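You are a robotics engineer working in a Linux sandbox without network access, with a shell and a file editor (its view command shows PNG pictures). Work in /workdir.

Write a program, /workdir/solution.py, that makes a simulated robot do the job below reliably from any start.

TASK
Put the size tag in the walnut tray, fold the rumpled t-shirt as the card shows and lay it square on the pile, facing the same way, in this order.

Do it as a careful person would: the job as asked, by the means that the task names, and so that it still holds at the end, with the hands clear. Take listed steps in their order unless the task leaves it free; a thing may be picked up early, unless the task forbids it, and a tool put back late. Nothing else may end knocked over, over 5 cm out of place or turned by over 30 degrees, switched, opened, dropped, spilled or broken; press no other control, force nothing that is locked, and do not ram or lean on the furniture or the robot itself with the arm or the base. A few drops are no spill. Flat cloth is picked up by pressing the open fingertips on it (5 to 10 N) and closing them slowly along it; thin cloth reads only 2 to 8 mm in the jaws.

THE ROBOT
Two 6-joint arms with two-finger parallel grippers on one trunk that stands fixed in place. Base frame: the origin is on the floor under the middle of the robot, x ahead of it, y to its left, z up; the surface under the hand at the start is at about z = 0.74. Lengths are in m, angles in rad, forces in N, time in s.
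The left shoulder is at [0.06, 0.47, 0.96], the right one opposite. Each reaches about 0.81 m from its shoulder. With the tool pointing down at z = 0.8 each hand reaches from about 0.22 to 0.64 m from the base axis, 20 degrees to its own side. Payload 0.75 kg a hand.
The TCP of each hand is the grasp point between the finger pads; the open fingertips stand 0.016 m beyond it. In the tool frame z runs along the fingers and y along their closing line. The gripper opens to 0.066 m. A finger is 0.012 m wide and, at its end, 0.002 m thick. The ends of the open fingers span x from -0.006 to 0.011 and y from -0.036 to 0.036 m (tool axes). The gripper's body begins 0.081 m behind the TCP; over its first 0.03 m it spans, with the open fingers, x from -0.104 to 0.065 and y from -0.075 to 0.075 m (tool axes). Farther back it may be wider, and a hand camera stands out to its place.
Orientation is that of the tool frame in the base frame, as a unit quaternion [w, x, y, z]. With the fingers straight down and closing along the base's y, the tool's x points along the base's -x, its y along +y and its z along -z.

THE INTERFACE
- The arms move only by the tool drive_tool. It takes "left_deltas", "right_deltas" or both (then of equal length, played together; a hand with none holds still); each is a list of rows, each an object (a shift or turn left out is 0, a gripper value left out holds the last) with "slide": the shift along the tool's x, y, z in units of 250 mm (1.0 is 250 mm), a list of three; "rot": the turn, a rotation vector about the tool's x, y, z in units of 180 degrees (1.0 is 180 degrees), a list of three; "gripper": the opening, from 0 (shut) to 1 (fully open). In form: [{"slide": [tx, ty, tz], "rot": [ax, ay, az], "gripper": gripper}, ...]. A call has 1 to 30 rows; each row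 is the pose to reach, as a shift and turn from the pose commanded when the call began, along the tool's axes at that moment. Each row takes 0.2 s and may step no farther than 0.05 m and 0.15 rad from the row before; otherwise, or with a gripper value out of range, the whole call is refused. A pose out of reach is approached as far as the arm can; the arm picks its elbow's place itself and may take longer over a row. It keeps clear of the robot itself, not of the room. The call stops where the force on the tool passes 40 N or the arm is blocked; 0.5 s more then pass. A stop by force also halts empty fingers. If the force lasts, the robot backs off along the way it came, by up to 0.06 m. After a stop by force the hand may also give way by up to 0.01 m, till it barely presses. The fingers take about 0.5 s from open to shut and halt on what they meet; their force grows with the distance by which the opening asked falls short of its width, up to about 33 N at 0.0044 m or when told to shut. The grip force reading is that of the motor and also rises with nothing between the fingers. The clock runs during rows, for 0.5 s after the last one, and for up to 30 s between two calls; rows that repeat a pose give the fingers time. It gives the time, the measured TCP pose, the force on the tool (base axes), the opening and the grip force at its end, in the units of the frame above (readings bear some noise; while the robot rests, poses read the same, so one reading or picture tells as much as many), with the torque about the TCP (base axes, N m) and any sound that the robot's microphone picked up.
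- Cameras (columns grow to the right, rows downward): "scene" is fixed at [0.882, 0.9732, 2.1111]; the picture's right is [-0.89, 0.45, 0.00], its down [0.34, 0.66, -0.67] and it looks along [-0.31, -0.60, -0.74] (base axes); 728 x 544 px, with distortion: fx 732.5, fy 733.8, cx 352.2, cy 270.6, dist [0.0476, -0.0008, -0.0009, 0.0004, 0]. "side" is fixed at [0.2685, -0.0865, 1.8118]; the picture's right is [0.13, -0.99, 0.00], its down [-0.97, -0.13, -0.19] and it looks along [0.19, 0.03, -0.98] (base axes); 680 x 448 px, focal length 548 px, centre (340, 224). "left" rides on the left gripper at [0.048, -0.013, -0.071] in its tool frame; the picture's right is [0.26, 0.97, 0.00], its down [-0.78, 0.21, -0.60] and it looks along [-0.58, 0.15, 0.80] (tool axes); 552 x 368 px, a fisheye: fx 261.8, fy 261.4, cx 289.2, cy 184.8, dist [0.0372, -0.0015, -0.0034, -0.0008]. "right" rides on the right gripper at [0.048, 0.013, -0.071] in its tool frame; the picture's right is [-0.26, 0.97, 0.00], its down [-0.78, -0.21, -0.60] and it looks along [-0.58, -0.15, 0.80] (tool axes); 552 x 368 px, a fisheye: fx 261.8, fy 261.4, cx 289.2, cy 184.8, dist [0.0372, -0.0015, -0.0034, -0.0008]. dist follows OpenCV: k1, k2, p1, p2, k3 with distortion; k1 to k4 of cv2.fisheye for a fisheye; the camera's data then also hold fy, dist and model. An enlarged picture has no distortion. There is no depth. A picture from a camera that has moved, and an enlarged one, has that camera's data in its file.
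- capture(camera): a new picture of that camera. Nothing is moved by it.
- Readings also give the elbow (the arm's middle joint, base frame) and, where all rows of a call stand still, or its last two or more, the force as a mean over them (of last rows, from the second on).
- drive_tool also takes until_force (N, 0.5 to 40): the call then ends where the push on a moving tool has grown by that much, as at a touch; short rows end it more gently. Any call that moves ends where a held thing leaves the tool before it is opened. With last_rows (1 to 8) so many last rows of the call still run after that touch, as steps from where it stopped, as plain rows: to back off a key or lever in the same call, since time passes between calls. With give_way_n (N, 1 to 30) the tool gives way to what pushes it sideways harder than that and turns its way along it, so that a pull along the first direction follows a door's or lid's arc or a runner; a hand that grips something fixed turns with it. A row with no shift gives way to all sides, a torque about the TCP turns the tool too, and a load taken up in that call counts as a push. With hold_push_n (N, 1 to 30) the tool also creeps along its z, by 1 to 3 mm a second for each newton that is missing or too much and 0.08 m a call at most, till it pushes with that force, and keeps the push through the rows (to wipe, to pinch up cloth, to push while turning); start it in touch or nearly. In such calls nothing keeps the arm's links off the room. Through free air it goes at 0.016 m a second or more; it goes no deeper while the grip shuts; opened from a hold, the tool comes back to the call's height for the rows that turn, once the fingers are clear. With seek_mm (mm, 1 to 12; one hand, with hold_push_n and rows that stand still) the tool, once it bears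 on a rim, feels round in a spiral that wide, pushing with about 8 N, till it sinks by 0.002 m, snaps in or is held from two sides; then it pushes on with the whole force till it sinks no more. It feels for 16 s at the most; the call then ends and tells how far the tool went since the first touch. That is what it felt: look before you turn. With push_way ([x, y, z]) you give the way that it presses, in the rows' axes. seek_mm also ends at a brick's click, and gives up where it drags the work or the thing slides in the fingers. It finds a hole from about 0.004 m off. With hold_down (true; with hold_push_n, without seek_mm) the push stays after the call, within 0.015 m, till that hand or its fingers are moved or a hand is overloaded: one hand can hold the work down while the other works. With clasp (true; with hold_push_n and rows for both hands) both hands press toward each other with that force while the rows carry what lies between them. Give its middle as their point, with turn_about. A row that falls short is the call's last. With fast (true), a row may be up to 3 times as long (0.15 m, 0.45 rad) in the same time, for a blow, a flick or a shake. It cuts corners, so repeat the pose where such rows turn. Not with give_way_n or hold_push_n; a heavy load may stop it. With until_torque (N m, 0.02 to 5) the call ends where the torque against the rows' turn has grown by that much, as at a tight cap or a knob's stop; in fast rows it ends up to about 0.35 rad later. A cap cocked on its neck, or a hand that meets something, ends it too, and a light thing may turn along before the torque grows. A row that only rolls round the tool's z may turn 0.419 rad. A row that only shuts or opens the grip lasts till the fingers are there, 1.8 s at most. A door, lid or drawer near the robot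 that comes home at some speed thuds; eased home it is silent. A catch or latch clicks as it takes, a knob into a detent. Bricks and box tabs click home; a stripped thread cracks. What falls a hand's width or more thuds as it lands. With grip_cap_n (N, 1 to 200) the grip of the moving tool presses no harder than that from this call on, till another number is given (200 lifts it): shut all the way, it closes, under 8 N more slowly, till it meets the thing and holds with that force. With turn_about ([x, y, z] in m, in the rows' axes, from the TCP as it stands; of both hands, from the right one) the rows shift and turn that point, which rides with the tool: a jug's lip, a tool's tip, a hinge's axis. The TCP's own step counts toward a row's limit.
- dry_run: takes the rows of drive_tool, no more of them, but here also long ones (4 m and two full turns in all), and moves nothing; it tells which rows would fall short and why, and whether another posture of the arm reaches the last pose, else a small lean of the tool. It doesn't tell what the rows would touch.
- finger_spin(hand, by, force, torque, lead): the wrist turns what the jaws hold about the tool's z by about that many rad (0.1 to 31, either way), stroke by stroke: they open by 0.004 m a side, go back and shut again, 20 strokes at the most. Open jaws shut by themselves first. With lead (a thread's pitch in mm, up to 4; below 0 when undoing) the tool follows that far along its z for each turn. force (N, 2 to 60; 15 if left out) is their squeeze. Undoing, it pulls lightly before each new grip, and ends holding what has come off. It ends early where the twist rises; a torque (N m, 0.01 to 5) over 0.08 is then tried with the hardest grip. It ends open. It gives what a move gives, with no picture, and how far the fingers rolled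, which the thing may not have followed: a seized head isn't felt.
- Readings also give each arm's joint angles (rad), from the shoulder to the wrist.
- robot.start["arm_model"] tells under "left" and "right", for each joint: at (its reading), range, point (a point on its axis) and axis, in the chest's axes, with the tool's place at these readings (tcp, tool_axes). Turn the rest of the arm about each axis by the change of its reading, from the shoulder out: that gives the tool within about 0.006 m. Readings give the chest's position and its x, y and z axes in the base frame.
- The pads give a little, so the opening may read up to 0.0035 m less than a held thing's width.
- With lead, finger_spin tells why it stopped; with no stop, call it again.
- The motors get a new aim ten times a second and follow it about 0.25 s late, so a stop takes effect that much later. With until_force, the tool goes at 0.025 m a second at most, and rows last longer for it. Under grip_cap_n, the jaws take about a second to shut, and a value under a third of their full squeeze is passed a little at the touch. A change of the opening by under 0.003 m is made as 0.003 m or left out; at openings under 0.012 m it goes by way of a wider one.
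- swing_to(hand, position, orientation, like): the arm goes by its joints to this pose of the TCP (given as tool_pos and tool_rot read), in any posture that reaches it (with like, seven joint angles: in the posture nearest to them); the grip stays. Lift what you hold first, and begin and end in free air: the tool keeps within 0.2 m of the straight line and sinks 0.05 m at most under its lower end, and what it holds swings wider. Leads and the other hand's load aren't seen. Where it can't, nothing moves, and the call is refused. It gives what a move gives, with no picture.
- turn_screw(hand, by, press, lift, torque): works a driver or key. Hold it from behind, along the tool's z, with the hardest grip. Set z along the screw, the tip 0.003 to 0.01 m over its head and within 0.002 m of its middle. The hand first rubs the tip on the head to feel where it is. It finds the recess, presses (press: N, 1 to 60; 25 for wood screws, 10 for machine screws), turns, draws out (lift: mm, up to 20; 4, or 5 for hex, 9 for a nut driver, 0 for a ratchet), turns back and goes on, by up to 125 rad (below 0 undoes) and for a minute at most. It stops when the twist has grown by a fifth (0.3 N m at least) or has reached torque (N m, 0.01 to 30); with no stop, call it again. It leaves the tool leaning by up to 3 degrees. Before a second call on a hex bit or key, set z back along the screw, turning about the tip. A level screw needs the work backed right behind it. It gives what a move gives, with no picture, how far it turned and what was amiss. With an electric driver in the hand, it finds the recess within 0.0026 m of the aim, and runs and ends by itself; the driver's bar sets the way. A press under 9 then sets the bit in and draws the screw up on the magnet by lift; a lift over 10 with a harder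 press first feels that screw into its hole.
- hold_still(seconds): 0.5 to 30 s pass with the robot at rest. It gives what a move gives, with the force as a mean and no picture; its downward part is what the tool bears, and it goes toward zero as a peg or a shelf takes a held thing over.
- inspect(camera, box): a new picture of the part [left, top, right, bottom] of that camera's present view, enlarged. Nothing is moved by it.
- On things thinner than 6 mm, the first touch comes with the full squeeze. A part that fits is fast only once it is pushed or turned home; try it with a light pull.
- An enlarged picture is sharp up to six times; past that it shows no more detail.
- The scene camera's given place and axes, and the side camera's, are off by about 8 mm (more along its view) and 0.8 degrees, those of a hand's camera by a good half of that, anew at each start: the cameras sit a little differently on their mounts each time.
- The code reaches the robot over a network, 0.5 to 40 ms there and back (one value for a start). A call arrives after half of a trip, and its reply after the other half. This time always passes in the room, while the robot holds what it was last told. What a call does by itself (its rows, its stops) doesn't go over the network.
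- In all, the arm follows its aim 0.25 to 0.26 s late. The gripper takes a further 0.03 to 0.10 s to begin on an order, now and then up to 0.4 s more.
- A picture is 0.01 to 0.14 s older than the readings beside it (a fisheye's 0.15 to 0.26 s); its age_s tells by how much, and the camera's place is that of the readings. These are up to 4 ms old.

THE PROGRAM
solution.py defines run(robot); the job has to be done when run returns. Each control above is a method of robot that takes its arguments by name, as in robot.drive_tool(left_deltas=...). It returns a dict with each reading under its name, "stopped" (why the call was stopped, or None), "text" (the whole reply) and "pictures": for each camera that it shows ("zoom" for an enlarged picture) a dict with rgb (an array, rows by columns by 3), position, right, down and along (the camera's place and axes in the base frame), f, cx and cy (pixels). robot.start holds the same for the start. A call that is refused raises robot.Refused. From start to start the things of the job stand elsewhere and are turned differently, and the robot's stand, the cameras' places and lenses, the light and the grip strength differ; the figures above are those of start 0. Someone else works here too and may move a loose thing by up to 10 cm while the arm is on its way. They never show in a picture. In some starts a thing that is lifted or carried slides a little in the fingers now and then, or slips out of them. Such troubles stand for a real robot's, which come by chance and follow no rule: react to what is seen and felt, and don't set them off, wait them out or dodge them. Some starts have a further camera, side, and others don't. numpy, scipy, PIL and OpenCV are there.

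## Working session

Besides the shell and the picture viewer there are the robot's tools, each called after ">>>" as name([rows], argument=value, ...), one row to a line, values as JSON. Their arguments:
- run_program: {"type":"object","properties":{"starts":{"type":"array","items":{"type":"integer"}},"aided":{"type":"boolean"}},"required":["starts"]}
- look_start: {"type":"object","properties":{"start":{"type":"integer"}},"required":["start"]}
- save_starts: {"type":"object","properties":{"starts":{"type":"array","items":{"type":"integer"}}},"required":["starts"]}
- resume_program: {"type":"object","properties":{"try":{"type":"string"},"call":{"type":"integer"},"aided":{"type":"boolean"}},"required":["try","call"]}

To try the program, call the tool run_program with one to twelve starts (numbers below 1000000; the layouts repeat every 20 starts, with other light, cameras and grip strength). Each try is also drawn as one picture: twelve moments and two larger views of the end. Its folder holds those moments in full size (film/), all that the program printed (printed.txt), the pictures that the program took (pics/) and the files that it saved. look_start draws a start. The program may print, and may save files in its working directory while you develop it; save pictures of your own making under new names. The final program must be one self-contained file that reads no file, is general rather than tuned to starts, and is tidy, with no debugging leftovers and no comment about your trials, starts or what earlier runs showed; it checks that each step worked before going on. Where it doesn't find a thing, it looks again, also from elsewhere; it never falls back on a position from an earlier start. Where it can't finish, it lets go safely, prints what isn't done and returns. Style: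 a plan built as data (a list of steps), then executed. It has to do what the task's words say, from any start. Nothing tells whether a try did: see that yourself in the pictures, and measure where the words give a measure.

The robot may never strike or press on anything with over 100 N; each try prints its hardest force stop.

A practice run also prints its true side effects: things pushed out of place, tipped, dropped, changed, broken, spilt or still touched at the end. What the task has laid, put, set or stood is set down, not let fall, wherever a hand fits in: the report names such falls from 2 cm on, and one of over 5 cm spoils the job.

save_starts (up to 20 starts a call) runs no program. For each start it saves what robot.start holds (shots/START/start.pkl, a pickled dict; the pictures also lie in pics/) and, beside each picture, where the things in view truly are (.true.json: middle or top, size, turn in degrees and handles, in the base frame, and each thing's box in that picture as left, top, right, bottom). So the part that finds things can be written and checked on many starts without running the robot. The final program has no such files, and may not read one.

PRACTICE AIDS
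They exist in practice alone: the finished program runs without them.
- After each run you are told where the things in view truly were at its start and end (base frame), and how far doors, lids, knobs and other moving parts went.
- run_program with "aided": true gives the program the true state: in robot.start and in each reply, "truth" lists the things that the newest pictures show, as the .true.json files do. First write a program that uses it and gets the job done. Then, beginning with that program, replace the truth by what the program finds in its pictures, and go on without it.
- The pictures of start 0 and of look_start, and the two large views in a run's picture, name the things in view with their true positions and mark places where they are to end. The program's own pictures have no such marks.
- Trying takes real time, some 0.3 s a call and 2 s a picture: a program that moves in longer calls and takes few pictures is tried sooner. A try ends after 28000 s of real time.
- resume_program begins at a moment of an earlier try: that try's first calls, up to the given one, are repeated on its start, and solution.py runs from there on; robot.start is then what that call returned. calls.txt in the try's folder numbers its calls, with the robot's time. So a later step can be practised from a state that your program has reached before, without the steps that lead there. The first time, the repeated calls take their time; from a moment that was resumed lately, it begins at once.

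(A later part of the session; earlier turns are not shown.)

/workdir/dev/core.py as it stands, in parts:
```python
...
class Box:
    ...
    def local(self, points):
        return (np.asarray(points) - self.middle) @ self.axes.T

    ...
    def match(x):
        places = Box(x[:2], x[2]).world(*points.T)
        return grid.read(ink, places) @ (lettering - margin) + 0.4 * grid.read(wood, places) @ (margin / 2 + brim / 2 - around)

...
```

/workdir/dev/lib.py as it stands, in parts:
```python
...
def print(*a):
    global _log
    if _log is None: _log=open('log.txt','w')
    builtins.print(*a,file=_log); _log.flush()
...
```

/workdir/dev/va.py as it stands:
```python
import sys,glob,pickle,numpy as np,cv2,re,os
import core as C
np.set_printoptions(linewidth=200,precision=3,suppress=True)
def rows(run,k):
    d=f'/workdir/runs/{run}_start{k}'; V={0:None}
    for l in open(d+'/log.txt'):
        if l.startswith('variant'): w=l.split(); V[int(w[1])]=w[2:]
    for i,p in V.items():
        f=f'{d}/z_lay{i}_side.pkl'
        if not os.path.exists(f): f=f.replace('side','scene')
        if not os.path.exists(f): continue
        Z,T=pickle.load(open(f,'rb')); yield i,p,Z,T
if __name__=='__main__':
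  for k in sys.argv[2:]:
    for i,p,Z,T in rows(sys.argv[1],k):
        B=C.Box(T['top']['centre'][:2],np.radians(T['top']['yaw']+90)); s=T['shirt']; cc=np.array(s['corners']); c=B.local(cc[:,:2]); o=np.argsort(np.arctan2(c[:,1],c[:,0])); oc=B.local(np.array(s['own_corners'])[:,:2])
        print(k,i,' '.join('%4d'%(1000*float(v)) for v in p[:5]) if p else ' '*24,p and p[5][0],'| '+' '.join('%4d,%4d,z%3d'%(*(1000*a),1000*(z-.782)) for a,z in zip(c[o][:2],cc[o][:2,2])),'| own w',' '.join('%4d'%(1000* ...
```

View /workdir/v/a.png

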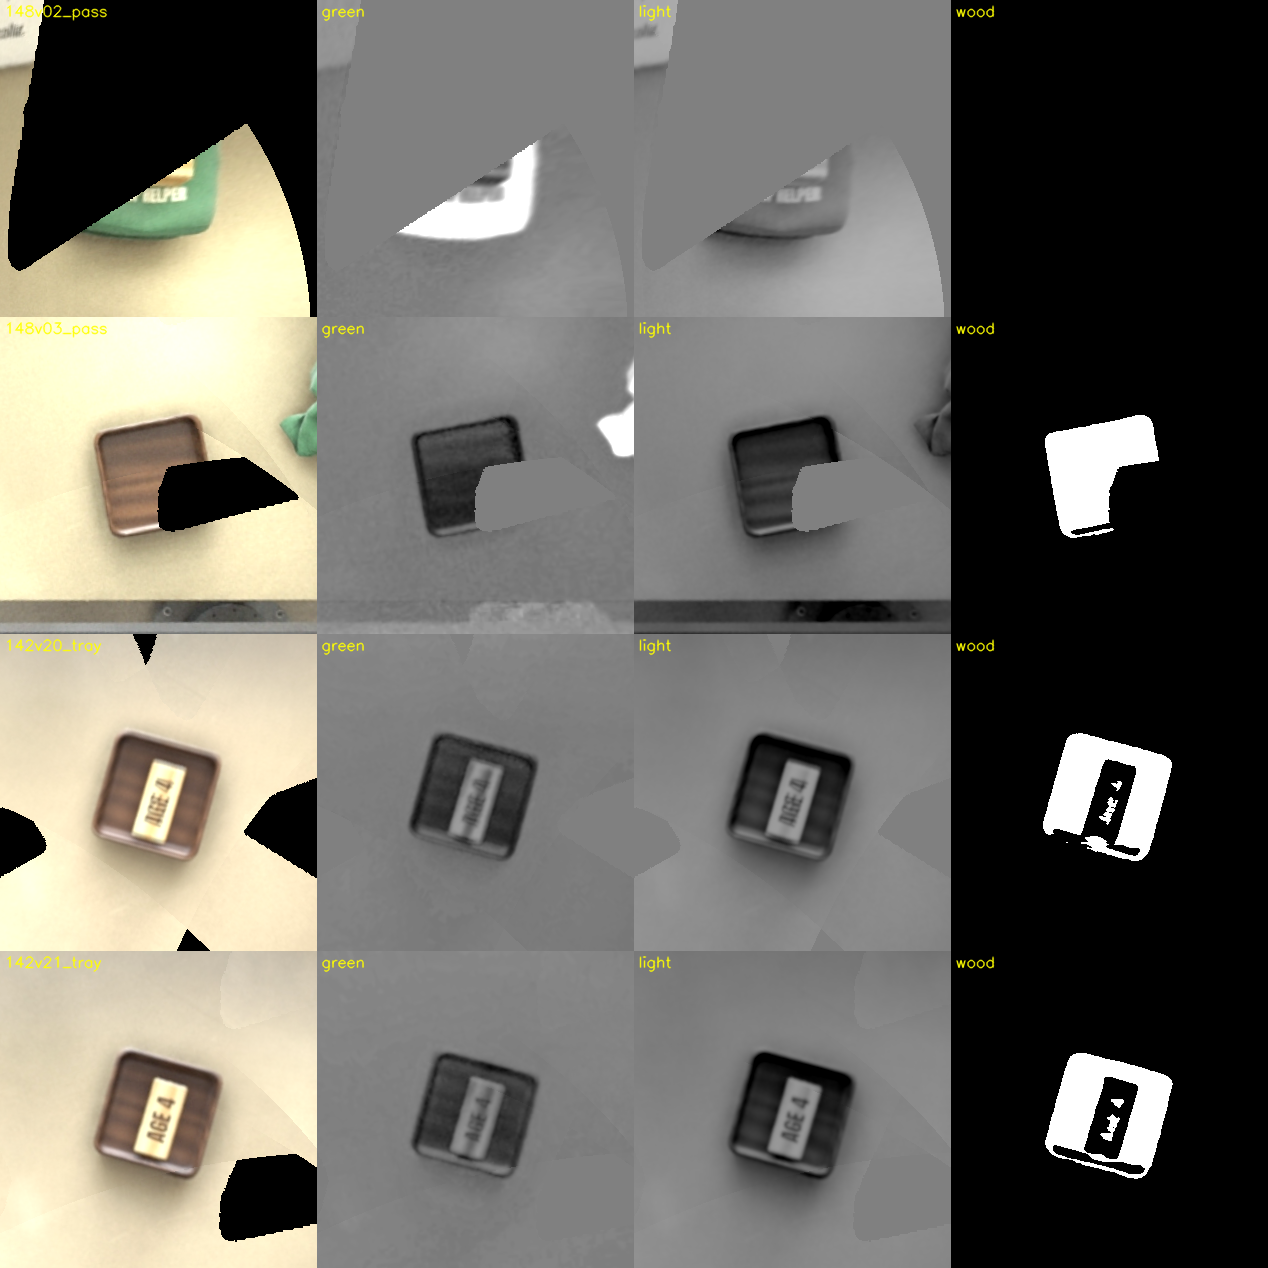

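```bash
cd /workdir/dev; cat vb.py; python3 vb.py 026 140 142 144 148 149 150 151 156 157 158 159 2>&1 | cut -c1-150; grep -h 'see laid' ../runs/026_start144/log.txt | cut -c1-700
```

```text
import sys,glob,pickle,numpy as np,os
import core as C
np.set_printoptions(linewidth=200,precision=3,suppress=True)
def T_(d,n):
    f=f'{d}/z_{n}_side.pkl'
    return pickle.load(open(f,'rb'))[1] if os.path.exists(f) else None
def rows(run,k):
    d=f'/workdir/runs/{run}_start{k}'
    for l in open(d+'/log.txt'):
        if l.startswith('variant'):
            w=l.split(); i=int(w[1]); T=T_(d,f'lay{i}'); B=C.Box(T['top']['centre'][:2],np.radians(T['top']['yaw']+90)); s=T['shirt']
            cc=np.array(s['corners']); c=B.local(cc[:,:2]); o=np.argsort(np.arctan2(c[:,1],c[:,0])); own=lambda T:np.c_[B.local(np.array(T['shirt']['own_corners'])[:,:2]),np.array(T['shirt']['own_corners'])[:,2]-0.782]
            yield dict(i=i,p=np.array(w[2:6],float),c=c[o],z=cc[o,2]-0.782,own=own(T),hang=own(T_(d,f'hang{i}')),turn=own(T_(d,f'turn{i}')),top=s['top_z']-0.782,neck=B.local(s['neck'][:2]),op=w[7:9])
if __name__=='__main__':
  f=lambda a:','.join('%4d'%(1000*v) for v in a)
  for k in sys.argv[2:]:
    for r in rows(sys.argv[1],k):
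        print(k,r['i'],int(r['p'][0]),f(r['p'][1:]),'| LR',f(r['c'][0]),'UR',f(r['c'][1]),'| hang hem',f(r['hang'][1]),'slv',f(r['hang'][2]),'| turn',f(r['turn'][1:3,1]),'| end',f(r['own'][:,1]),'neck',f(r['neck']))
140 1 2 -120, 221, -32 | LR -107,-123 UR   96,-127 | hang hem  108,  81, 113 slv   15,  62,  28 | turn  -97,-113 | end   26, -96, -97,  -3 neck  111, 
140 2 1  -39,   0,   0 | LR  -88,-103 UR  117, -83 | hang hem  105,  64, 102 slv   19,  18,  25 | turn  -10,   7 | end   27,  -8,   6, -25 neck  112, 
140 3 1  -58,   0,   0 | LR -100,-108 UR  122, -82 | hang hem  109,  53, 115 slv   35,  13,  35 | turn  -19, -10 | end   26, -14, -16, -29 neck  110, 
140 4 2  -89, 182,  -2 | LR  -91, -59 UR  114, -69 | hang hem  114, 110, 108 slv   42,  41,  28 | turn   21,  59 | end   29,  30,  59, -24 neck  113, 
140 5 2 -106, 193, -22 | LR  -91, -83 UR  119, -85 | hang hem  106, 114, 104 slv   41,  36,  26 | turn  -19,  29 | end   20,  -6,  29, -25 neck  113, 
140 7 2 -115, 205, -15 | LR -104, -94 UR  109, -98 | hang hem   61, 136, 105 slv   57,  29,  29 | turn    0,  20 | end    9,   3,  20, -31 neck  122, 
142 1 2 -118, 220, -11 | LR  -91,-113 UR  115,-109 | hang hem   74, 150, 142 slv   60,  66,  57 | turn  -43, -27 | end   15, -27, -28, -38 neck  138, 
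142 2 2 -136, 206, -22 | LR  -99,-100 UR  116,-111 | hang hem   43, 141, 134 slv   59,  78,  55 | turn  -41, -15 | end   -6, -41, -15, -48 neck  141, 
142 3 2  -91, 185, -31 | LR -120, -63 UR  130, -57 | hang hem   15, 103, 133 slv   54,  73,  51 | turn    9,  54 | end   -6,   9,  54, -42 neck  138, 
142 4 2 -102, 198,   2 | LR -126, -60 UR  126, -69 | hang hem   13, 105, 130 slv   52,  88,  51 | turn   15,  55 | end  -13,  16,  55, -46 neck  137, 
142 5 1  -59,   0,   0 | LR -124, -83 UR  113,-101 | hang hem   14,  45, 127 slv   61,  20,  49 | turn  -39,  -5 | end  -16, -39,  -5, -55 neck  135, 
142 6 1  -42,   0,   0 | LR -124, -84 UR  116, -88 | hang hem    2,  47, 122 slv   55,  27,  44 | turn  -28,  14 | end  -16, -27,  14, -53 neck  133, 
142 7 2 -115, 205, -15 | LR -110, -85 UR  127, -77 | hang hem    4,  91, 127 slv   48,  86,  51 | turn  -26,  27 | end  -17, -25,  27, -52 neck  141, 
144 1 2 -135, 205,   2 | LR -100,-113 UR  116, -80 | hang hem  117,  92, 141 slv   30,  63,  39 | turn  -56,   1 | end   14, -41,  -3, -38 neck  109, 
144 2 2 -117, 220, -32 | LR  -87,-132 UR  111,-108 | hang hem  121,  89, 139 slv   34,  62,  34 | turn -100, -51 | end    8, -97, -52, -46 neck  110, 
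144 3 1  -42,   0,   0 | LR  -86, -97 UR  111, -53 | hang hem  100,  73, 113 slv   23,  31,  29 | turn   -8,  19 | end  -26,  -5,  19, -42 neck  105, 
144 4 2  -92, 183,  -8 | LR -145, -64 UR   94, -74 | hang hem  -62,  79,  56 slv   19,  56,  39 | turn   56,  61 | end  -34,  60,  61, -47 neck  105, 
144 5 1  -61,   0,   0 | LR -143, -90 UR   87, -97 | hang hem  -73,  41,  57 slv   22,  19,  38 | turn   -1,  -3 | end -101,  -4,  -3, -43 neck  108, 
144 6 2 -103, 194, -19 | LR -155, -82 UR   98, -87 | hang hem  -62,  56,  48 slv   27,  57,  39 | turn   32,  43 | end  -51,  30,  43, -42 neck  109, 
144 7 2 -115, 205, -15 | LR -129,-129 UR   92, -97 | hang hem  -80,  64,  55 slv   13,  59,  39 | turn  -25,   4 | end  -99, -22,   5, -50 neck  107, 
148 1 1  -59,   0,   0 | LR  -89, -80 UR   91, -93 | hang hem   70,  31, 108 slv   -5,   7,  42 | turn  -38,  -5 | end   25, -36,  -4, -35 neck  109, 
148 2 2  -91, 183,   2 | LR -115, -32 UR  104, -54 | hang hem  108,  95, 109 slv   37,  50,  40 | turn   25,  44 | end   20,  39,  52, -21 neck  105, 
148 3 2 -102, 199, -17 | LR -115, -33 UR  111, -68 | hang hem  101,  74, 107 slv   34,  51,  41 | turn   -1,  30 | end   23,  12,  40, -34 neck  113, 
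148 4 1  -38,   0,   0 | LR  -95, -60 UR   89, -91 | hang hem   86,  47,  98 slv   13,  19,  43 | turn   -4,  13 | end   20,  -2,  13, -43 neck  116, 
148 5 2 -120, 220,  -7 | LR  -90,-115 UR   83,-112 | hang hem  101,  80, 104 slv   41,  40,  42 | turn  -31, -23 | end   17, -26, -24, -45 neck  118, 
148 6 2 -132, 211, -32 | LR  -98,-110 UR   85,-110 | hang hem   92,  93, 100 slv   42,  42,  40 | turn  -50, -14 | end    3, -46, -17, -50 neck  117, 
148 7 2 -115, 205, -15 | LR -140, -61 UR  100, -40 | hang hem   -8,  71,  31 slv   44,  31,  40 | turn   60,  19 | end   -1,  62,  29, -30 neck  104, 
149 1 2  -90, 211,  -7 | LR -106, -95 UR   62, -96 | hang hem   64, 127, 144 slv   -2,  63,  44 | turn  -18,  30 | end   45, -16,  32, -34 neck   91, 
149 2 1  -61,   0,   0 | LR -104,-120 UR   53,-109 | hang hem   55,  82, 143 slv  -17,  13,  46 | turn  -21,  -7 | end   44, -18,  -6, -42 neck   93, 
149 3 1  -41,   0,   0 | LR -113,-110 UR   65, -99 | hang hem   62,  94, 133 slv   -3,  23,  37 | turn   -7,  11 | end   36,  -4,  13, -43 neck   93, 
149 4 2 -135, 187, -31 | LR -117,-103 UR   72,-110 | hang hem   58, 124, 138 slv    1,  46,  41 | turn  -60,   4 | end   29, -55,   4, -45 neck   99, 
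149 5 2 -121, 217,   1 | LR -109,-128 UR   86, -88 | hang hem   69, 124, 135 slv   14,  45,  39 | turn  -63, -26 | end   32, -60, -24, -42 neck   98, 
149 6 2 -102, 198, -19 | LR -105, -93 UR   79, -92 | hang hem   56, 126, 135 slv   -3,  49,  43 | turn  -23,  36 | end   29, -22,  38, -37 neck   97, 
149 7 2 -115, 205, -15 | LR -115,-109 UR   82, -93 | hang hem   61, 128, 132 slv    6,  46,  38 | turn  -27,  23 | end   25, -21,  23, -41 neck   97, 
150 1 2 -103, 197,   0 | LR -114, -71 UR   73, -96 | hang hem   39, 107, 108 slv  -18,  72,  34 | turn    0,  35 | end   15,   4,  37, -44 neck  103, 
150 2 2  -88, 185, -18 | LR -112, -64 UR   88, -72 | hang hem   47, 130, 115 slv    5,  72,  33 | turn   24,  53 | end   12,  24,  54, -42 neck  106, 
150 3 2 -133, 210, -29 | LR -125,-110 UR   69,-117 | hang hem   43, 136, 109 slv   -1,  72,  29 | turn  -61, -31 | end    6, -57, -35, -57 neck  102, 
150 4 1  -38,   0,   0 | LR -120,-102 UR   74,-102 | hang hem   39, 104, 115 slv    2,  31,  32 | turn    6,  13 | end    5,   9,  13, -51 neck  103, 
150 5 1  -57,   0,   0 | LR -128,-106 UR   72,-112 | hang hem   39,  89, 132 slv    2,  14,  39 | turn  -21, -14 | end   -2, -14, -15, -54 neck  103, 
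150 6 2 -122, 221,  -7 | LR -109,-123 UR   72,-118 | hang hem   25, 139, 121 slv    7,  58,  29 | turn  -51, -25 | end    0, -55, -35, -58 neck  105, 
150 7 2 -115, 205, -15 | LR -128, -88 UR   84,-100 | hang hem   28, 135, 124 slv   10,  58,  31 | turn  -20,  11 | end    0, -19,  11, -56 neck  106, 
151 1 2 -105, 199, -27 | LR  -85, -97 UR  128, -81 | hang hem  143,  49, 149 slv   57,  61,  45 | turn  -29,  35 | end   53, -22,  37, -54 neck  103, 
151 2 2 -138, 220, -22 | LR  -82,-127 UR  133,-113 | hang hem  153,  73, 142 slv   65,  59,  38 | turn  -92, -61 | end   51, -91, -56, -60 neck  103, 
151 3 1  -40,   0,   0 | LR  -85, -69 UR  129, -66 | hang hem  155,  45, 134 slv   65,  22,  34 | turn    1,  15 | end   50,   6,  16, -56 neck  103, 
151 4 2 -117, 207,  -7 | LR  -83, -92 UR  129, -83 | hang hem  150,  55, 141 slv   68,  60,  40 | turn  -34,  30 | end   49, -27,  33, -70 neck  105, 
151 5 1  -58,   0,   0 | LR  -80,-124 UR  100,-109 | hang hem  142,  30, 124 slv   49,  18,  30 | turn  -45,  -8 | end   48, -34,  -8, -72 neck  104, 
151 6 2  -90, 182,   1 | LR  -84, -74 UR  130, -69 | hang hem  155,  66, 141 slv   74,  59,  38 | turn    0,  48 | end   47,   5,  52, -47 neck  104, 
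151 7 2 -115, 205, -15 | LR  -81,-100 UR  134, -84 | hang hem  155,  69, 135 slv   72,  57,  39 | turn  -30,  28 | end   42, -26,  29, -71 neck  105, 
156 1 1  -43,   0,   0 | LR -121,-119 UR   70,-102 | hang hem  -85,  49,  98 slv  -26,  13,  38 | turn  -27,  -5 | end  -73, -25,  -4, -55 neck   85, 
156 2 2 -121, 211,   0 | LR -141,-127 UR   74,-102 | hang hem  -92,  68,  67 slv    0,  51,  30 | turn  -36,   5 | end  -88, -37,   5, -62 neck   86, 
156 3 2  -88, 196, -10 | LR -139, -92 UR  100, -70 | hang hem -102,  61,  61 slv    8,  45,  28 | turn   14,  53 | end  -34,  18,  53, -52 neck   87, 
156 4 2 -103, 187, -28 | LR -160, -84 UR   83, -89 | hang hem -120,  56,  57 slv    9,  46,  27 | turn    3,  53 | end  -28,   4,  53, -54 neck   88, 
156 5 2 -132, 217, -22 | LR -201,-152 UR   70,-113 | hang hem -134,  52,  44 slv    5,  52,  24 | turn -117, -55 | end -117, -92, -57, -69 neck   88, 
156 6 1  -62,   0,   0 | LR -198,-121 UR   96, -74 | hang hem -131,   8,  36 slv  -12,  18,  21 | turn  -37,  -5 | end  -81, -40,  -5, -67 neck   84, 
156 7 2 -115, 205, -15 | LR -200,-133 UR  102, -70 | hang hem -122,  49,  31 slv    4,  54,  28 | turn  -40,  41 | end  -93, -38,  44, -67 neck   87, 
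157 1 2 -132, 196,  -2 | LR  -82, -82 UR   76,-103 | hang hem   90,  98, 131 slv   25,  74,  42 | turn  -41,  19 | end   -4, -38,  21, -44 neck  103, 
157 2 1  -57,   0,   0 | LR  -73,-119 UR   80, -87 | hang hem  102,  63,  99 slv   36,  40,  15 | turn  -39,  -8 | end    7, -37,  -7, -19 neck  101, 
157 3 1  -40,   0,   0 | LR  -74,-118 UR   70,-101 | hang hem   83,  88, 139 slv   26,  25,  47 | turn  -17,   4 | end  -15, -12,   5, -38 neck  103, 
157 4 2 -103, 210, -32 | LR  -79,-107 UR   69,-108 | hang hem   54, 142, 147 slv   14,  71,  49 | turn  -39,   0 | end  -17, -37,   1, -43 neck  104, 
157 5 2 -122, 187,  -7 | LR -109, -71 UR   75, -93 | hang hem   47, 142, 143 slv   13,  68,  48 | turn  -10,  25 | end  -20,   0,  27, -34 neck  103, 
157 6 2  -91, 217, -18 | LR  -91,-103 UR   79, -95 | hang hem   37, 144, 143 slv   14,  65,  48 | turn  -11,  12 | end  -21,  -6,  15, -43 neck  104, 
157 7 2 -115, 205, -15 | LR  -68,-126 UR  117, -39 | hang hem   35, 143, 141 slv   17,  65,  45 | turn  -27,  -2 | end  -26, -15,  -2, -55 neck  107, 
158 1 1  -59,   0,   0 | LR  -84,-109 UR  107, -75 | hang hem   90,  54, 136 slv    1,  17,  36 | turn  -32,  -8 | end   -7, -25,  -6, -63 neck   95, 
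158 2 2 -117, 217,   1 | LR  -99,-118 UR  107, -84 | hang hem  108, 105, 141 slv   15,  61,  38 | turn  -55,  -2 | end   -6, -46,  -1, -65 neck   98, 
158 3 2 -107, 186, -32 | LR  -83, -82 UR  106, -78 | hang hem  102,  98, 138 slv   11,  60,  37 | turn  -37,  46 | end    8, -33,  50, -63 neck   97, 
158 4 1  -38,   0,   0 | LR  -86,-109 UR   87, -94 | hang hem  117,  72, 141 slv   33,  33,  36 | turn  -19,  24 | end  -13, -12,  24, -62 neck   99, 
158 5 2  -90, 208,  -8 | LR  -95, -85 UR  100, -77 | hang hem  105, 100, 135 slv   20,  52,  33 | turn  -27,  47 | end  -14, -24,  51, -53 neck   98, 
158 6 2 -132, 194, -18 | LR  -99,-107 UR   99, -90 | hang hem  103, 104, 133 slv   20,  53,  31 | turn  -52,  21 | end  -14, -46,  22, -67 neck   98, 
158 7 2 -115, 205, -15 | LR  -97,-108 UR  105, -78 | hang hem  101, 100, 134 slv   16,  49,  35 | turn  -41,  19 | end    2, -38,  20, -68 neck   98, 
159 1 2 -102, 208, -32 | LR  -83, -83 UR  110, -79 | hang hem   96, 126, 127 slv   41,  63,  36 | turn  -24,  38 | end   54, -21,  39, -19 neck  106, 
159 2 1  -40,   0,   0 | LR -100, -89 UR   83,-107 | hang hem   81,  96, 109 slv   24,  25,  22 | turn   10,  16 | end   48,  12,  16, -34 neck  104, 
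159 3 2 -120, 217,   2 | LR  -95,-101 UR   90,-108 | hang hem   69, 157, 132 slv   52,  55,  30 | turn  -12,  17 | end   38,  -8,  18, -38 neck  104, 
159 4 2  -87, 194, -18 | LR -117, -45 UR   98, -78 | hang hem   56, 165, 143 slv   59,  40,  31 | turn   23,  49 | end   38,  28,  48, -34 neck  113, 
159 5 1  -59,   0,   0 | LR  -88,-115 UR   92,-105 | hang hem   43,  89, 150 slv   35,  -2,  26 | turn   -9, -20 | end   34,  19, -20, -41 neck  108, 
159 6 2 -132, 183,  -8 | LR  -91, -83 UR  101, -89 | hang hem   52, 167, 147 slv   62,  43,  36 | turn   -6,  33 | end   29,  22,  31, -41 neck  113, 
159 7 2 -115, 205, -15 | LR -116, -50 UR   98, -93 | hang hem   61, 146, 142 slv   66,  52,  33 | turn   -2,  37 | end   23,  11,  35, -41 neck  117, 
see laid Shirt(0.94 0.03 Box([ 0.5033 -0.1294], -11.9, [0. 0.]) narrow) [0.0029 0.0061] -0.5989680690686752 0.05048569084880167 v14_lay | truth own [[0.335, -0.203, 0.788], [0.293, -0.117, 0.774], [0.398, -0.11, 0.783], [0.41, -0.17, 0.794]] neck [0.511, -0.137, 0.783] top 0.816 corners [[0.254, -0.216, 0.715], [0.479, -0.231, 0.792], [0.518, -0.05, 0.797], [0.32, -0.01, 0.788]] [0.408, -0.118, 0.771] yaw -102.0 tilt 0
```

```bash
cd /workdir/dev; python3 dig.py 026 hem,side,lay 142 156 149 | sed 's/variant.*see/.../; s/variant [^v]*//g' | cut -c1-1300; cat vz.py; python3 vz.py 026 6 260 140:lay1_side 142:lay1_side 144:lay1_side 148:lay1_side 149:lay1_side 150:lay1_side 151:lay1_side 156:lay1_side 157:lay1_side 158:lay1_side 159:lay1_side
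```

```text
026_start142 
 hem@160 p4.0/3.2 d2.4/3.2 shirt .91 .07 .346 .021 -172.8 -.198 .039 .002 18 26 18 11 -3 v09_hem T top .778 OK 
 side@184 seam -.1 -.034 -.180 p4.4/4.8 d4.0/3.6 shirt .90 .14 .370 .037 -83.2 -.216 -.084 .007 22 39 39 11 -5 v10_side T top .776 OK 
 lay@260 shirt .92 .11 .368 .038 -84.0 -.214 -.092 .006 21 39 38 11 -7 v14_lay T top .776 pile .398 -.116 -9.3 .21 .18 .497 -.132 -8.7 .96 v14_lay T .398 -.121 .771 -100.0 .409 -.13 .75 -100.0 seam .088 -.034 -.193 p4.0/6.0 d3.6/5.6 v15_lay T top .825 FAIL
026_start156 
 hem@137 p3.1/3.4 d3.1/3.1 shirt .91 .04 .326 .015 177.3 -.193 -.104 .005 0 -2 -12 -21 -27 v07_hem T top .776 OK 
 side@161 seam -.1 -.034 -.179 p3.4/3.1 p6.1/3.4 p3.1 d5.1/3.1 shirt .90 .09 .348 .026 -87.2 -.211 -.111 .005 -13 1 -7 -16 -25 v08_side T top .779 OK 
 lay@284 shirt .84 .04 .407 -.013 -66.1 -.214 -.097 .005 -48 -5 -18 -24 -33 v14_lay T top .781 pile .397 -.124 -10.7 .208 .182 .495 -.143 -9.5 .95 v14_lay T .391 -.131 .771 -99.0 .397 -.141 .75 -99.0 seam .088 -.035 -.203 p6.1/3.1 p3.1 p4.1 d4.4/3.7 v15_lay T top .824 FAIL
026_start149 
 hem@102 p2.5/2.8 d2.2/2.8 shirt .94 .03 .360 -.005 -176.4 -.207 .010 .001 -2 3 -6 -15 -29 v06_hem T top .775 OK 
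 side@126 seam -.1 -.034 -.193 p7.0/3.9 p3.6 p3.9 d4.5/3.6 shirt .90 .04 .383 .020 -89.7 -.218 -.004 .005 -12 0 -6 -17 -17 v07_side T top .78 OK 
 lay@218 shirt .92 .03 .381 .020 -90.7 -.219 -.034 .003 -8 1 -6 -15 -17 v11_lay T top .78 pile .381 -.113 -11.8 .212 .178 .480 -.134 -11.3 .96 v11_lay T .387 -.113 .771 -101.0 .393 -.121 .75 -103.0 seam .088 -.036 -.199 p3.9/6.7 p3.9 p7.3 d3.9/5.3 v12_lay T top .814 OK
from va import *
from sh2 import montage
ims=[];lab=[]
for a in sys.argv[4:]:
    k,*names=a.split(':')
    for n in names:
        f=f'/workdir/runs/{sys.argv[1]}_start{k}/z_{n}.pkl'
        if not os.path.exists(f): continue
        Z,T=pickle.load(open(f,'rb')); im=cv2.imdecode(Z['rgb'],1); s=int(sys.argv[3]); H,W=im.shape[:2]; c=0.12
        im=cv2.resize(im[int(c*H):int((1-c)*H),int(c*W):int((1-c)*W)],(s,s),interpolation=cv2.INTER_AREA); ims.append(np.uint8(255*(im/255/max(np.percentile(im,98)/255,0.5)).clip(0,1)**0.8)); lab.append(k+' '+n)
montage(ims,int(sys.argv[2]),'/workdir/v/a.png',lab)
```

View /workdir/v/a.png

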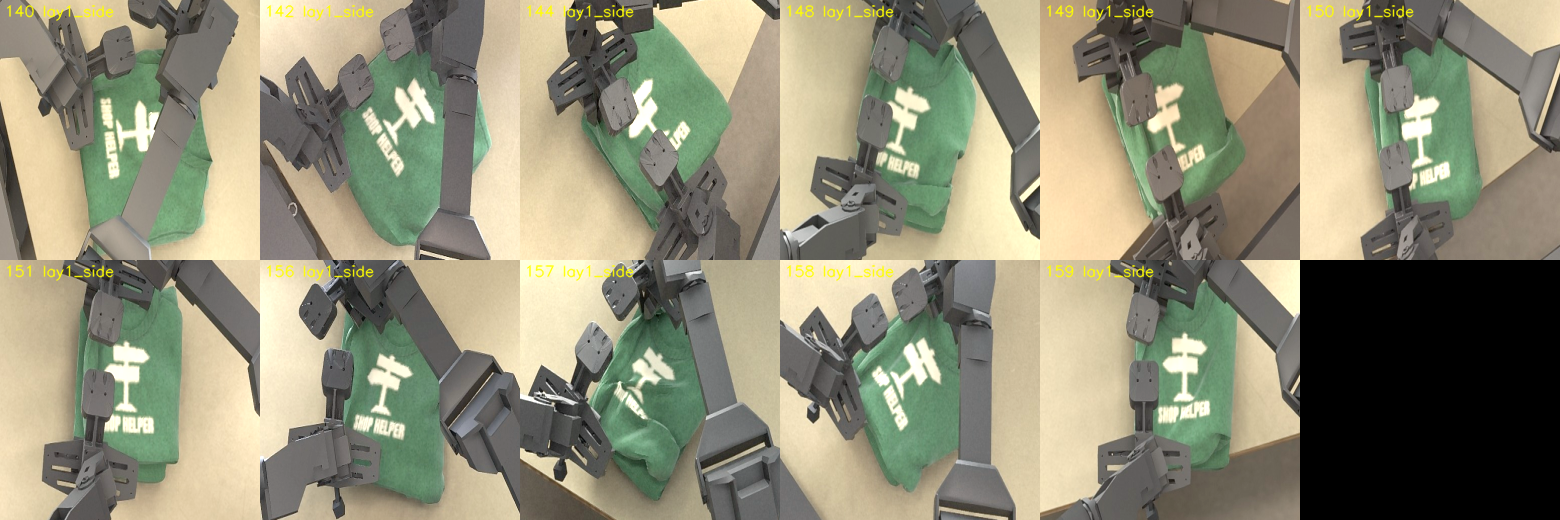

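```bash
cd /workdir/dev; python3 sh2.py 026 spread,hem,side 5 142 156 149 157; python3 dig.py 026 spread 142 156 157 | cut -c1-900
```

```text
026_start142 
 spread@129 shirt .18 .06 None None v07_spread T top .843 p4.8/4.0 d4.8/3.6 shirt .92 .12 .375 .072 175.8 -.326 -.131 .002 -2 -1 -6 -14 -26 v08_spread T top .778 OK
026_start156 
 spread@96 shirt .17 .03 None None v05_spread T top .843 p2.0/7.1 d2.0/6.5 shirt .92 .04 .336 -.060 -169.3 -.320 .097 .002 -7 -24 -35 -35 -36 v06_spread T top .777 OK
026_start157 
 spread@83 shirt .20 .05 None None v05_spread T top .843 p3.7/6.7 d3.4/6.1 shirt .85 .18 .382 -.071 -165.8 -.325 .255 .001 -14 -14 -35 -34 -36 v06_spread T top .776 OK 
 spread@191 p2.5/2.5 d2.2/2.2 shirt .93 .05 .253 .003 178.2 -.409 -.080 .015 -6 -19 -31 -44 -67 v09_spread T top .783 FAIL 
 spread@229 p2.9/3.4 d2.5/2.5 shirt .25 .14 None None v10_spread T top .777 PRINT After trying to spread the shirt the shirt s print doesn t show. FAIL 
 spread@259 p6.1/3.0 <STOPPED drive_tool 272.9 stopped in row 15 (right hand): the held thing left the tool; the commanded pose is now the mea> d!5.0/0.0 shirt .36 .81 None None v11_spread T top .788 PRINT After trying to spread the shirt the shirt s print doesn t show. FAIL 
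 spread@287 p2.5/7.9 d2.5/3.7 shirt .70 .12 .44 -.185 -115.7 -.384 -.475 .021 -26 -21 -17 -29 -43 v12_spread T top .782 FAIL 
 spread@318 p2.2/3.0 d2.2/2.5 shirt .87 .16 .247 -.005 -173.2 -.407 .053 .003 -16 -19 -7 -15 -20 v13_spread T top .784 FAIL 
 spread@391 p3.4/3.0 d3.0/2.9 shirt .84 .13 .244 -.000 -179.6 -.411 .008 .005 -4 -5 -17 -25 -29 v15_spread T top .774 OK
```

View /workdir/v/a.png

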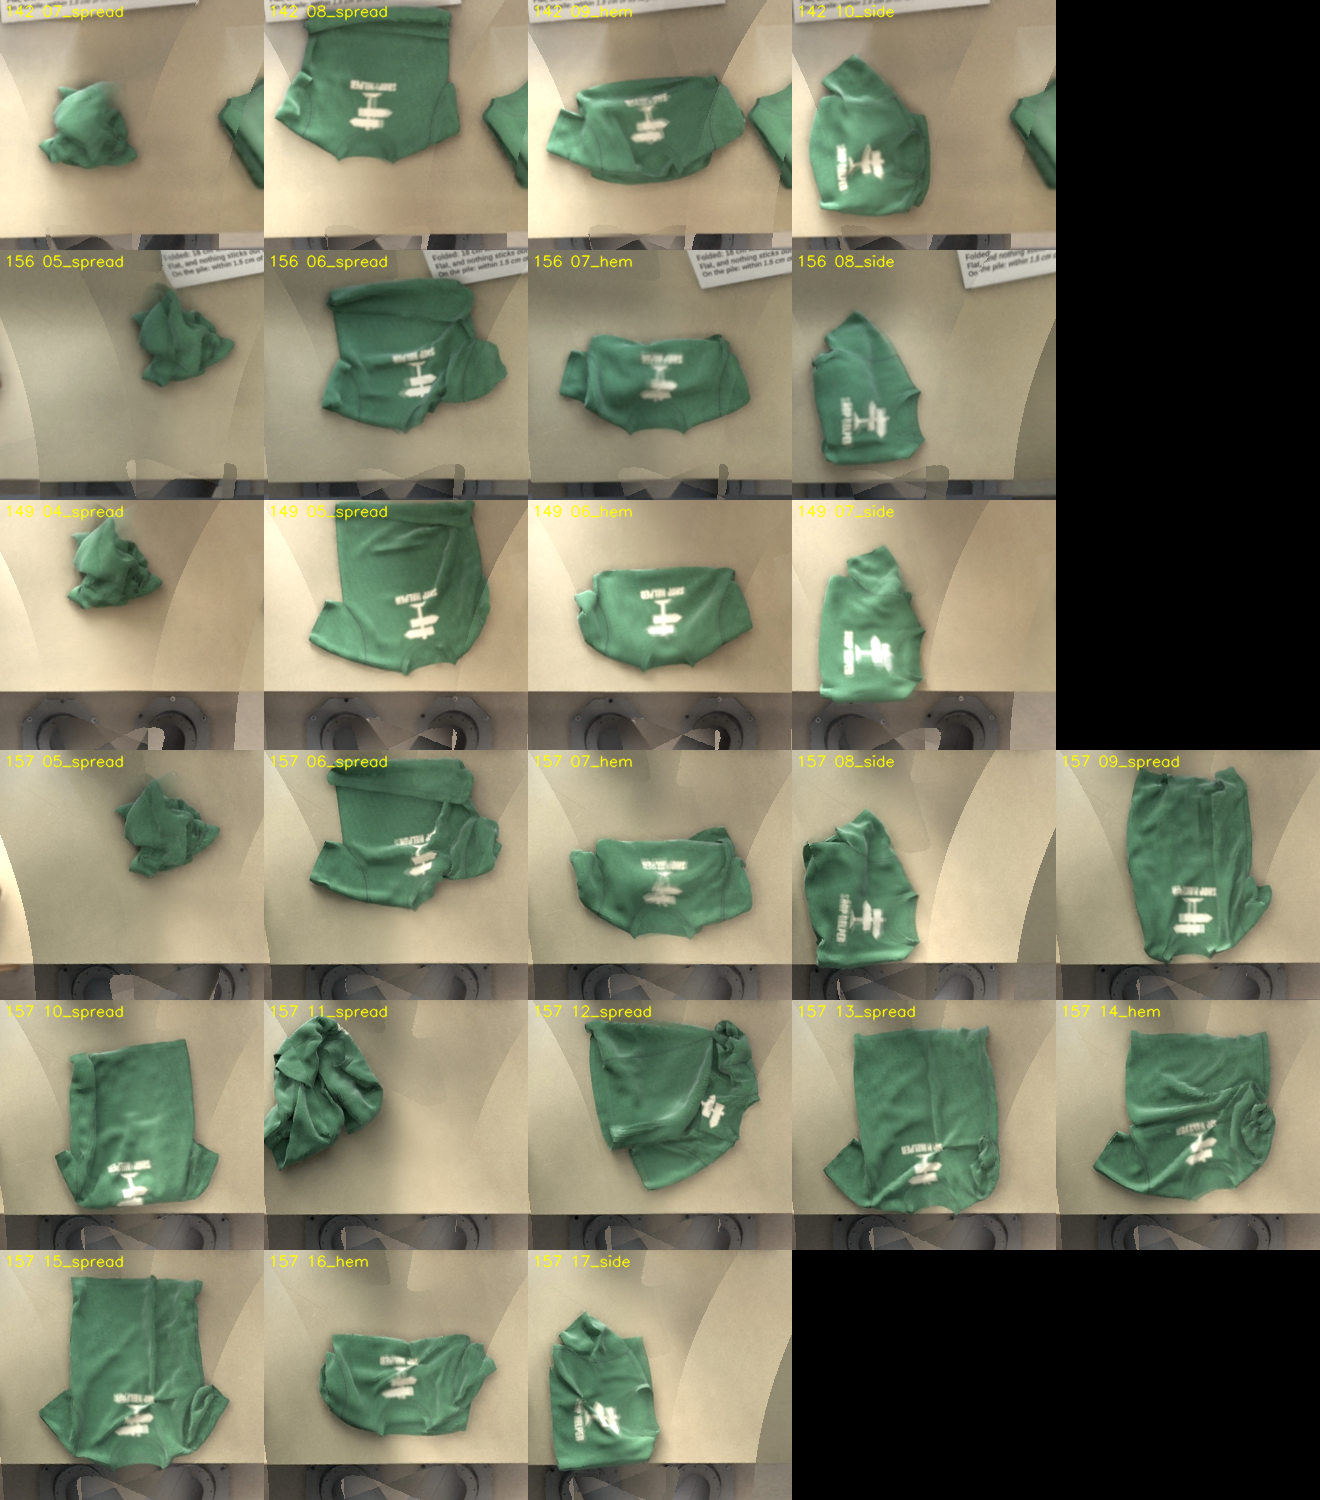

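```bash
cd /workdir/dev; python3 dig.py 026 hem,side 157 | cut -c1-700 | head -3; cat > /tmp/a4.py <<'E'
import re,glob,numpy as np,core as C,ast
np.set_printoptions(precision=0,suppress=True,linewidth=220)
for run in ('023','025','026'):
  for f in sorted(glob.glob(f'/workdir/runs/{run}_start*/log.txt')):
    seen=set()
    for l in open(f):
        m=re.match(r'see shirt Shirt\(([\d.]+) ([\d.]+) Box\(\[ *(\S+) +(\S+) *\], (\S+), \[0. 0.\]\) \(array\(\[(.*?)\]\), (\[.*?\])\)\) v\d+_(\w+) \| truth own (\[\[.*?\]\]) neck (\[.*?\])',l)
        if m and m[8] in('hem','side') and m[8] not in seen:
            seen.add(m[8])
            B=C.Box((float(m[3]),float(m[4])),np.radians(float(m[5]))); own=np.array(ast.literal_eval(m[9])); neck=np.array(ast.literal_eval(m[10]))
            le=np.array(m[6].split(','),float)
            print(f.split('/')[3][-3:],m[8].ljust(4),m[1],m[2],'fold',le*1000,'ext',m[7],'neck',B.local(neck[:2])*1000,'own',(B.local(own[:,:2])*1000).ravel())
E
PYTHONPATH=.:$PYTHONPATH python3 /tmp/a4.py | sed 's/\. / /g; s/\.\]/]/g' | cut -c1-170
```

```text
026_start157 
 hem@122 p2.4/4.0 d2.2/4.0 shirt .90 .07 .314 .008 177.0 -.206 -.150 .007 -5 -1 -10 -27 -32 v07_hem T top .775 OK 
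 side@146 seam -.1 -.034 -.179 p7.0/3.4 p4.2 d6.1/3.9 shirt .91 .08 .340 .036 -92.9 -.222 -.278 .004 -12 4 -8 -19 -28 v08_side T top .781 FAIL 
100 hem  0.89 0.09 fold [-195  -28    1] ext [8, 26, 24, 22, 21] neck [15 -1] own [   9  150  -35 -110  -91 -139  -70  104]
100 side 0.93 0.04 fold [-202  -56    5] ext [5, 27, 25, 24, 20] neck [21  4] own [  6 161 -26 -90 -77   0 -85 238]
102 hem  0.95 0.05 fold [-195   -4    2] ext [28, 32, 27, 25, 21] neck [4 4] own [  15  153    1 -143 -115 -173  -85  183]
102 side 0.94 0.04 fold [-198  -19    1] ext [17, 33, 30, 28, 27] neck [5 1] own [ 23 153  -2 -57 -90  24 -81 240]
103 hem  0.92 0.06 fold [-357  444    2] ext [-10, -5, -18, -32, -52] neck [-6 -9] own [-246  137 -360 -120  -81 -187 -150  110]
103 side 0.93 0.03 fold [-201  -20    4] ext [-17, 28, 19, 15, 13] neck [8 1] own [  -2  168  -42    2 -126   13 -100  234]
104 hem  0.89 0.05 fold [-197  -42    1] ext [30, 31, 20, 16, 13] neck [12 -7] own [   1  151    6 -143 -112 -167  -64  117]
104 side 0.91 0.04 fold [-202  -46    2] ext [9, 22, 13, 9, 4] neck [11 -5] own [ -7 168  -1 -25 -99  25 -92 230]
105 hem  0.95 0.07 fold [-202  -62    1] ext [-2, 18, 9, 4, -3] neck [9 3] own [ -39  157  -31 -112 -122 -139  -79  184]
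105 side 0.95 0.04 fold [-205  -99    3] ext [1, 10, 5, 3, -3] neck [14  2] own [ -16  186  -26  -82 -104   13  -79  240]
106 hem  0.94 0.04 fold [-200  -33    1] ext [23, 24, 20, 19, 15] neck [6 5] own [   1  164   19 -132 -110 -148  -92  188]
106 side 0.93 0.05 fold [-206  -65    3] ext [26, 26, 12, 6, -7] neck [8 5] own [ -7 154  25 -69 -94  12 -90 236]
109 hem  0.94 0.04 fold [-198  -19    2] ext [14, 27, 24, 20, 15] neck [6 1] own [  -4  160  -35 -120 -117 -159  -78  160]
109 side 0.93 0.04 fold [-201  -48    3] ext [3, 14, -1, -3, -2] neck [-1  0] own [ -8 166 -35 -87 -95   6 -82 237]
114 hem  0.91 0.04 fold [-218  -44    1] ext [-2, 4, -5, -15, -28] neck [ 6 -2] own [ -34  150  -58 -138 -113 -149  -89  180]
114 side 0.95 0.04 fold [-197    3    1] ext [12, 27, 27, 26, 24] neck [ 6 -7] own [  13  136    3  -27 -112   10  -77  237]
115 hem  0.94 0.05 fold [-203  -37    2] ext [22, 23, 20, 16, 12] neck [10  6] own [   0  148   15 -138 -104 -149  -82  183]
115 side 0.94 0.03 fold [-204  -30    3] ext [10, 34, 32, 28, 25] neck [16  3] own [  8 149   2 -57 -87  19 -96 228]
116 hem  0.95 0.06 fold [-201   -8    1] ext [17, 16, 9, 6, 2] neck [20  0] own [  -1  153    4 -154 -101 -160  -91  178]
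116 side 0.94 0.04 fold [-204  -56    2] ext [8, 16, 10, 6, -1] neck [ 11 -11] own [  -6  148   -4  -50 -101   18  -86  226]
117 hem  0.95 0.05 fold [-208  -48    1] ext [9, 2, -6, -7, -10] neck [ 1 -2] own [ -16  154   13 -145 -115 -185 -116  211]
117 side 0.94 0.05 fold [-207  -78    5] ext [7, 2, -3, -10, -14] neck [ 0 -3] own [ -21  169   -4  -44 -114   13  -99  236]
118 hem  0.94 0.06 fold [-206  -58    2] ext [8, 14, -2, -12, -23] neck [15  1] own [ -72  170   -7 -123  -74 -145  -62  158]
118 side 0.92 0.04 fold [-208 -128    6] ext [5, 26, 14, 9, 5] neck [17  2] own [-35 130  -1 -78 -74  35 -78 239]
121 hem  0.94 0.07 fold [-205  -18    2] ext [13, 19, 14, 13, 10] neck [-1  1] own [   0  151   -9 -149 -123 -178 -103  184]
121 side 0.93 0.06 fold [-204  -17    2] ext [10, 21, 18, 16, 14] neck [7 2] own [  8 159 -10 -63 -94  21 -80 242]
123 hem  0.95 0.05 fold [-197    3    2] ext [4, 6, 2, -1, -5] neck [ 3 -1] own [ -46  130  -24 -158  -75 -165 -110  187]
123 side 0.94 0.05 fold [-199  -27    2] ext [9, 16, 17, 15, 12] neck [1 2] own [   4  167  -35  -44 -100    8  -96  238]
124 hem  0.94 0.02 fold [-194   63    2] ext [27, 30, 18, 15, 9] neck [11 -3] own [ -27  128   10 -171 -120 -154  -95  177]
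124 side 0.94 0.05 fold [-194   35    1] ext [25, 39, 40, 39, 37] neck [18  3] own [  38  140  -10  -18 -104   10  -81  240]
127 hem  0.95 0.06 fold [-204   27    1] ext [10, 17, 15, 13, 10] neck [ 8 -5] own [  -3  141  -31 -138  -91 -239  -99  182]
127 side 0.94 0.05 fold [-206    0    2] ext [10, 18, 13, 11, 7] neck [-0 -3] own [  -7  161  -36  -71 -106    1  -95  234]
128 hem  0.95 0.04 fold [-195   21    1] ext [28, 32, 33, 30, 27] neck [ 2 -2] own [  11  139   -0 -171  -96 -234 -115  190]
128 side 0.93 0.04 fold [-196   44    3] ext [8, 30, 30, 29, 27] neck [ 0 -3] own [  21  143  -18  -17 -112   22  -86  240]
130 hem  0.94 0.07 fold [-200   23    1] ext [17, 11, -14, -26, -36] neck [-5 -1] own [ -62  134  -14 -138 -124 -192 -111  170]
130 side 0.92 0.03 fold [-201   21    2] ext [9, 22, 19, 18, 16] neck [6 1] own [ 12 157  -9 -28 -93  30 -93 241]
131 hem  0.94 0.04 fold [-204   32    2] ext [9, 22, 23, 21, 20] neck [15 -3] own [  18  128  -38 -153 -110 -172  -69  153]
131 side 0.93 0.01 fold [-208   31    3] ext [-1, 22, 18, 16, 15] neck [10 -2] own [ -3 129 -45 -77 -86   1 -88 235]
132 hem  0.95 0.07 fold [-207   50    2] ext [1, 3, -2, -10, -20] neck [ 2 -0] own [ -28  139  -45 -142 -120 -176  -97  167]
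132 side 0.95 0.04 fold [-211  -14    2] ext [2, 6, 6, 4, 2] neck [9 1] own [ -2 140 -30 -73 -82  -7 -79 239]
133 hem  0.95 0.03 fold [-203    0    0] ext [-6, 10, -8, -7, -18] neck [12 13] own [ -52  126  -59 -118  -65 -127  -99  175]
133 side 0.94 0.03 fold [-210  -60    1] ext [-2, 16, 5, 6, -4] neck [17 -2] own [-17 107 -57 -87 -66 -38 -88 230]
134 hem  0.94 0.09 fold [-205  -39    2] ext [9, 1, -5, -17, -31] neck [5 2] own [ -46  171   -8 -125 -111 -151  -99  190]
134 side 0.94 0.05 fold [-206  -97    3] ext [11, 13, 4, -1, -4] neck [10 -4] own [-18 147 -14 -70 -87  26 -78 234]
138 hem  0.93 0.02 fold [-206  -13    2] ext [-2, 23, 6, 1, -6] neck [25  5] own [ -24  148  -61 -120  -40 -139  -89  163]
138 side 0.92 0.10 fold [-221 -118    1] ext [-4, 19, 6, -3, -13] neck [19  9] own [-45  69 -64 -95 -63 -60 -97 230]
139 hem  0.94 0.05 fold [-193  -52    4] ext [0, -1, -8, -17, -21] neck [3 1] own [ -41  143  -61 -159 -129 -158 -107  191]
139 side 0.93 0.05 fold [-198   35    5] ext [-8, 24, 23, 21, 21] neck [ 5 -2] own [  23  158  -30  -21 -129    3  -73  232]
140 hem  0.95 0.04 fold [-206    5    2] ext [15, 14, 1, -11, -22] neck [13 -7] own [ -40  133   -3 -153 -108 -166 -103  165]
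140 side 0.92 0.04 fold [-205  -21    2] ext [6, 21, 14, 9, 4] neck [ 8 -4] own [ -10  150   -6  -51 -105   27  -85  230]
142 hem  0.91 0.07 fold [-198   39    2] ext [18, 26, 18, 11, -3] neck [19 22] own [ -14  112  -11 -119  -68 -209  -86  194]
142 side 0.90 0.14 fold [-216  -84    7] ext [22, 39, 39, 11, -5] neck [33  8] own [-15  36 -12 -78 -46 -28 -80 233]
144 hem  0.94 0.05 fold [-202   16    1] ext [17, 22, 19, 16, 12] neck [4 4] own [  -1  140  -11 -139  -96 -228  -96  194]
144 side 0.94 0.04 fold [-208    9    2] ext [7, 18, 14, 13, 9] neck [10  4] own [  3 149  -5 -84 -81  27 -79 242]
145 hem  0.94 0.05 fold [-208   16    1] ext [0, 1, 1, 0, -2] neck [-5  4] own [ -13  132  -28 -158 -103 -160 -107  182]
145 side 0.93 0.04 fold [-210   28    2] ext [-2, 3, 5, 5, 4] neck [4 3] own [  4 150 -31 -37 -95  19 -84 244]
148 hem  0.95 0.05 fold [-196   27    2] ext [11, 22, 10, 3, -6] neck [8 2] own [ -36  104  -49 -129 -111 -159 -102  185]
148 side 0.94 0.05 fold [-197   11    3] ext [25, 37, 39, 38, 38] neck [17  1] own [ 34 134 -26 -71 -76   7 -96 228]
149 hem  0.94 0.03 fold [-207   10    1] ext [-2, 3, -6, -15, -29] neck [ 2 -0] own [ -46  139  -77 -112 -123 -160  -81  147]
149 side 0.90 0.04 fold [-218   -4    5] ext [-12, 0, -6, -17, -17] neck [-1 -2] own [ -27  116  -82  -71 -109    7  -74  232]
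150 hem  0.94 0.03 fold [-206   18    2] ext [7, 16, -1, -5, -7] neck [13 -7] own [ -20  126  -60 -149 -115 -168  -77  154]
150 side 0.94 0.05 fold [-213   39    2] ext [1, 20, 6, -4, -3] neck [18  2] own [  -4  149  -56  -38 -101   22  -87  230]
151 hem  0.95 0.04 fold [-198   21    2] ext [21, 25, 21, 17, 8] neck [2 1] own [  -9  129    7 -154 -119 -184 -101  184]
151 side 0.95 0.03 fold [-199  -21    2] ext [23, 32, 33, 31, 30] neck [ 3 -0] own [ 14 111  13 -73 -90  -5 -91 235]
156 hem  0.91 0.04 fold [-193 -104    6] ext [0, -2, -12, -21, -27] neck [10  5] own [-198  131  -92 -102  -54 -194  -99  184]
156 side 0.90 0.09 fold [-211 -111    5] ext [-13, 1, -7, -16, -25] neck [ 3 -6] own [-138  181 -100   56  -95   36 -104  230]
157 hem  0.90 0.07 fold [-206 -150    7] ext [-5, -1, -10, -27, -32] neck [-3  8] own [-242  130  -71  -77 -125 -145 -108  167]
157 side 0.91 0.08 fold [-222 -278    4] ext [-12, 4, -8, -19, -28] neck [ 6 13] own [-139  151  -69   37 -122   21  -99  242]
158 hem  0.94 0.08 fold [-205  -56    2] ext [13, 15, 13, 10, 8] neck [2 0] own [  -2  153  -24 -142 -110 -156  -97  188]
158 side 0.94 0.04 fold [-207  -28    2] ext [6, 15, 8, 5, 2] neck [1 2] own [-14 164 -28 -90 -88  25 -88 242]
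159 hem  0.94 0.05 fold [-206  -22    7] ext [3, 6, -8, -14, -20] neck [4 3] own [ -33  145  -14 -156  -87 -155 -110  178]
159 side 0.94 0.03 fold [-216  -68    4] ext [0, 6, -7, -17, -23] neck [11  1] own [ -23  116  -18  -35 -107   16  -80  230]
```

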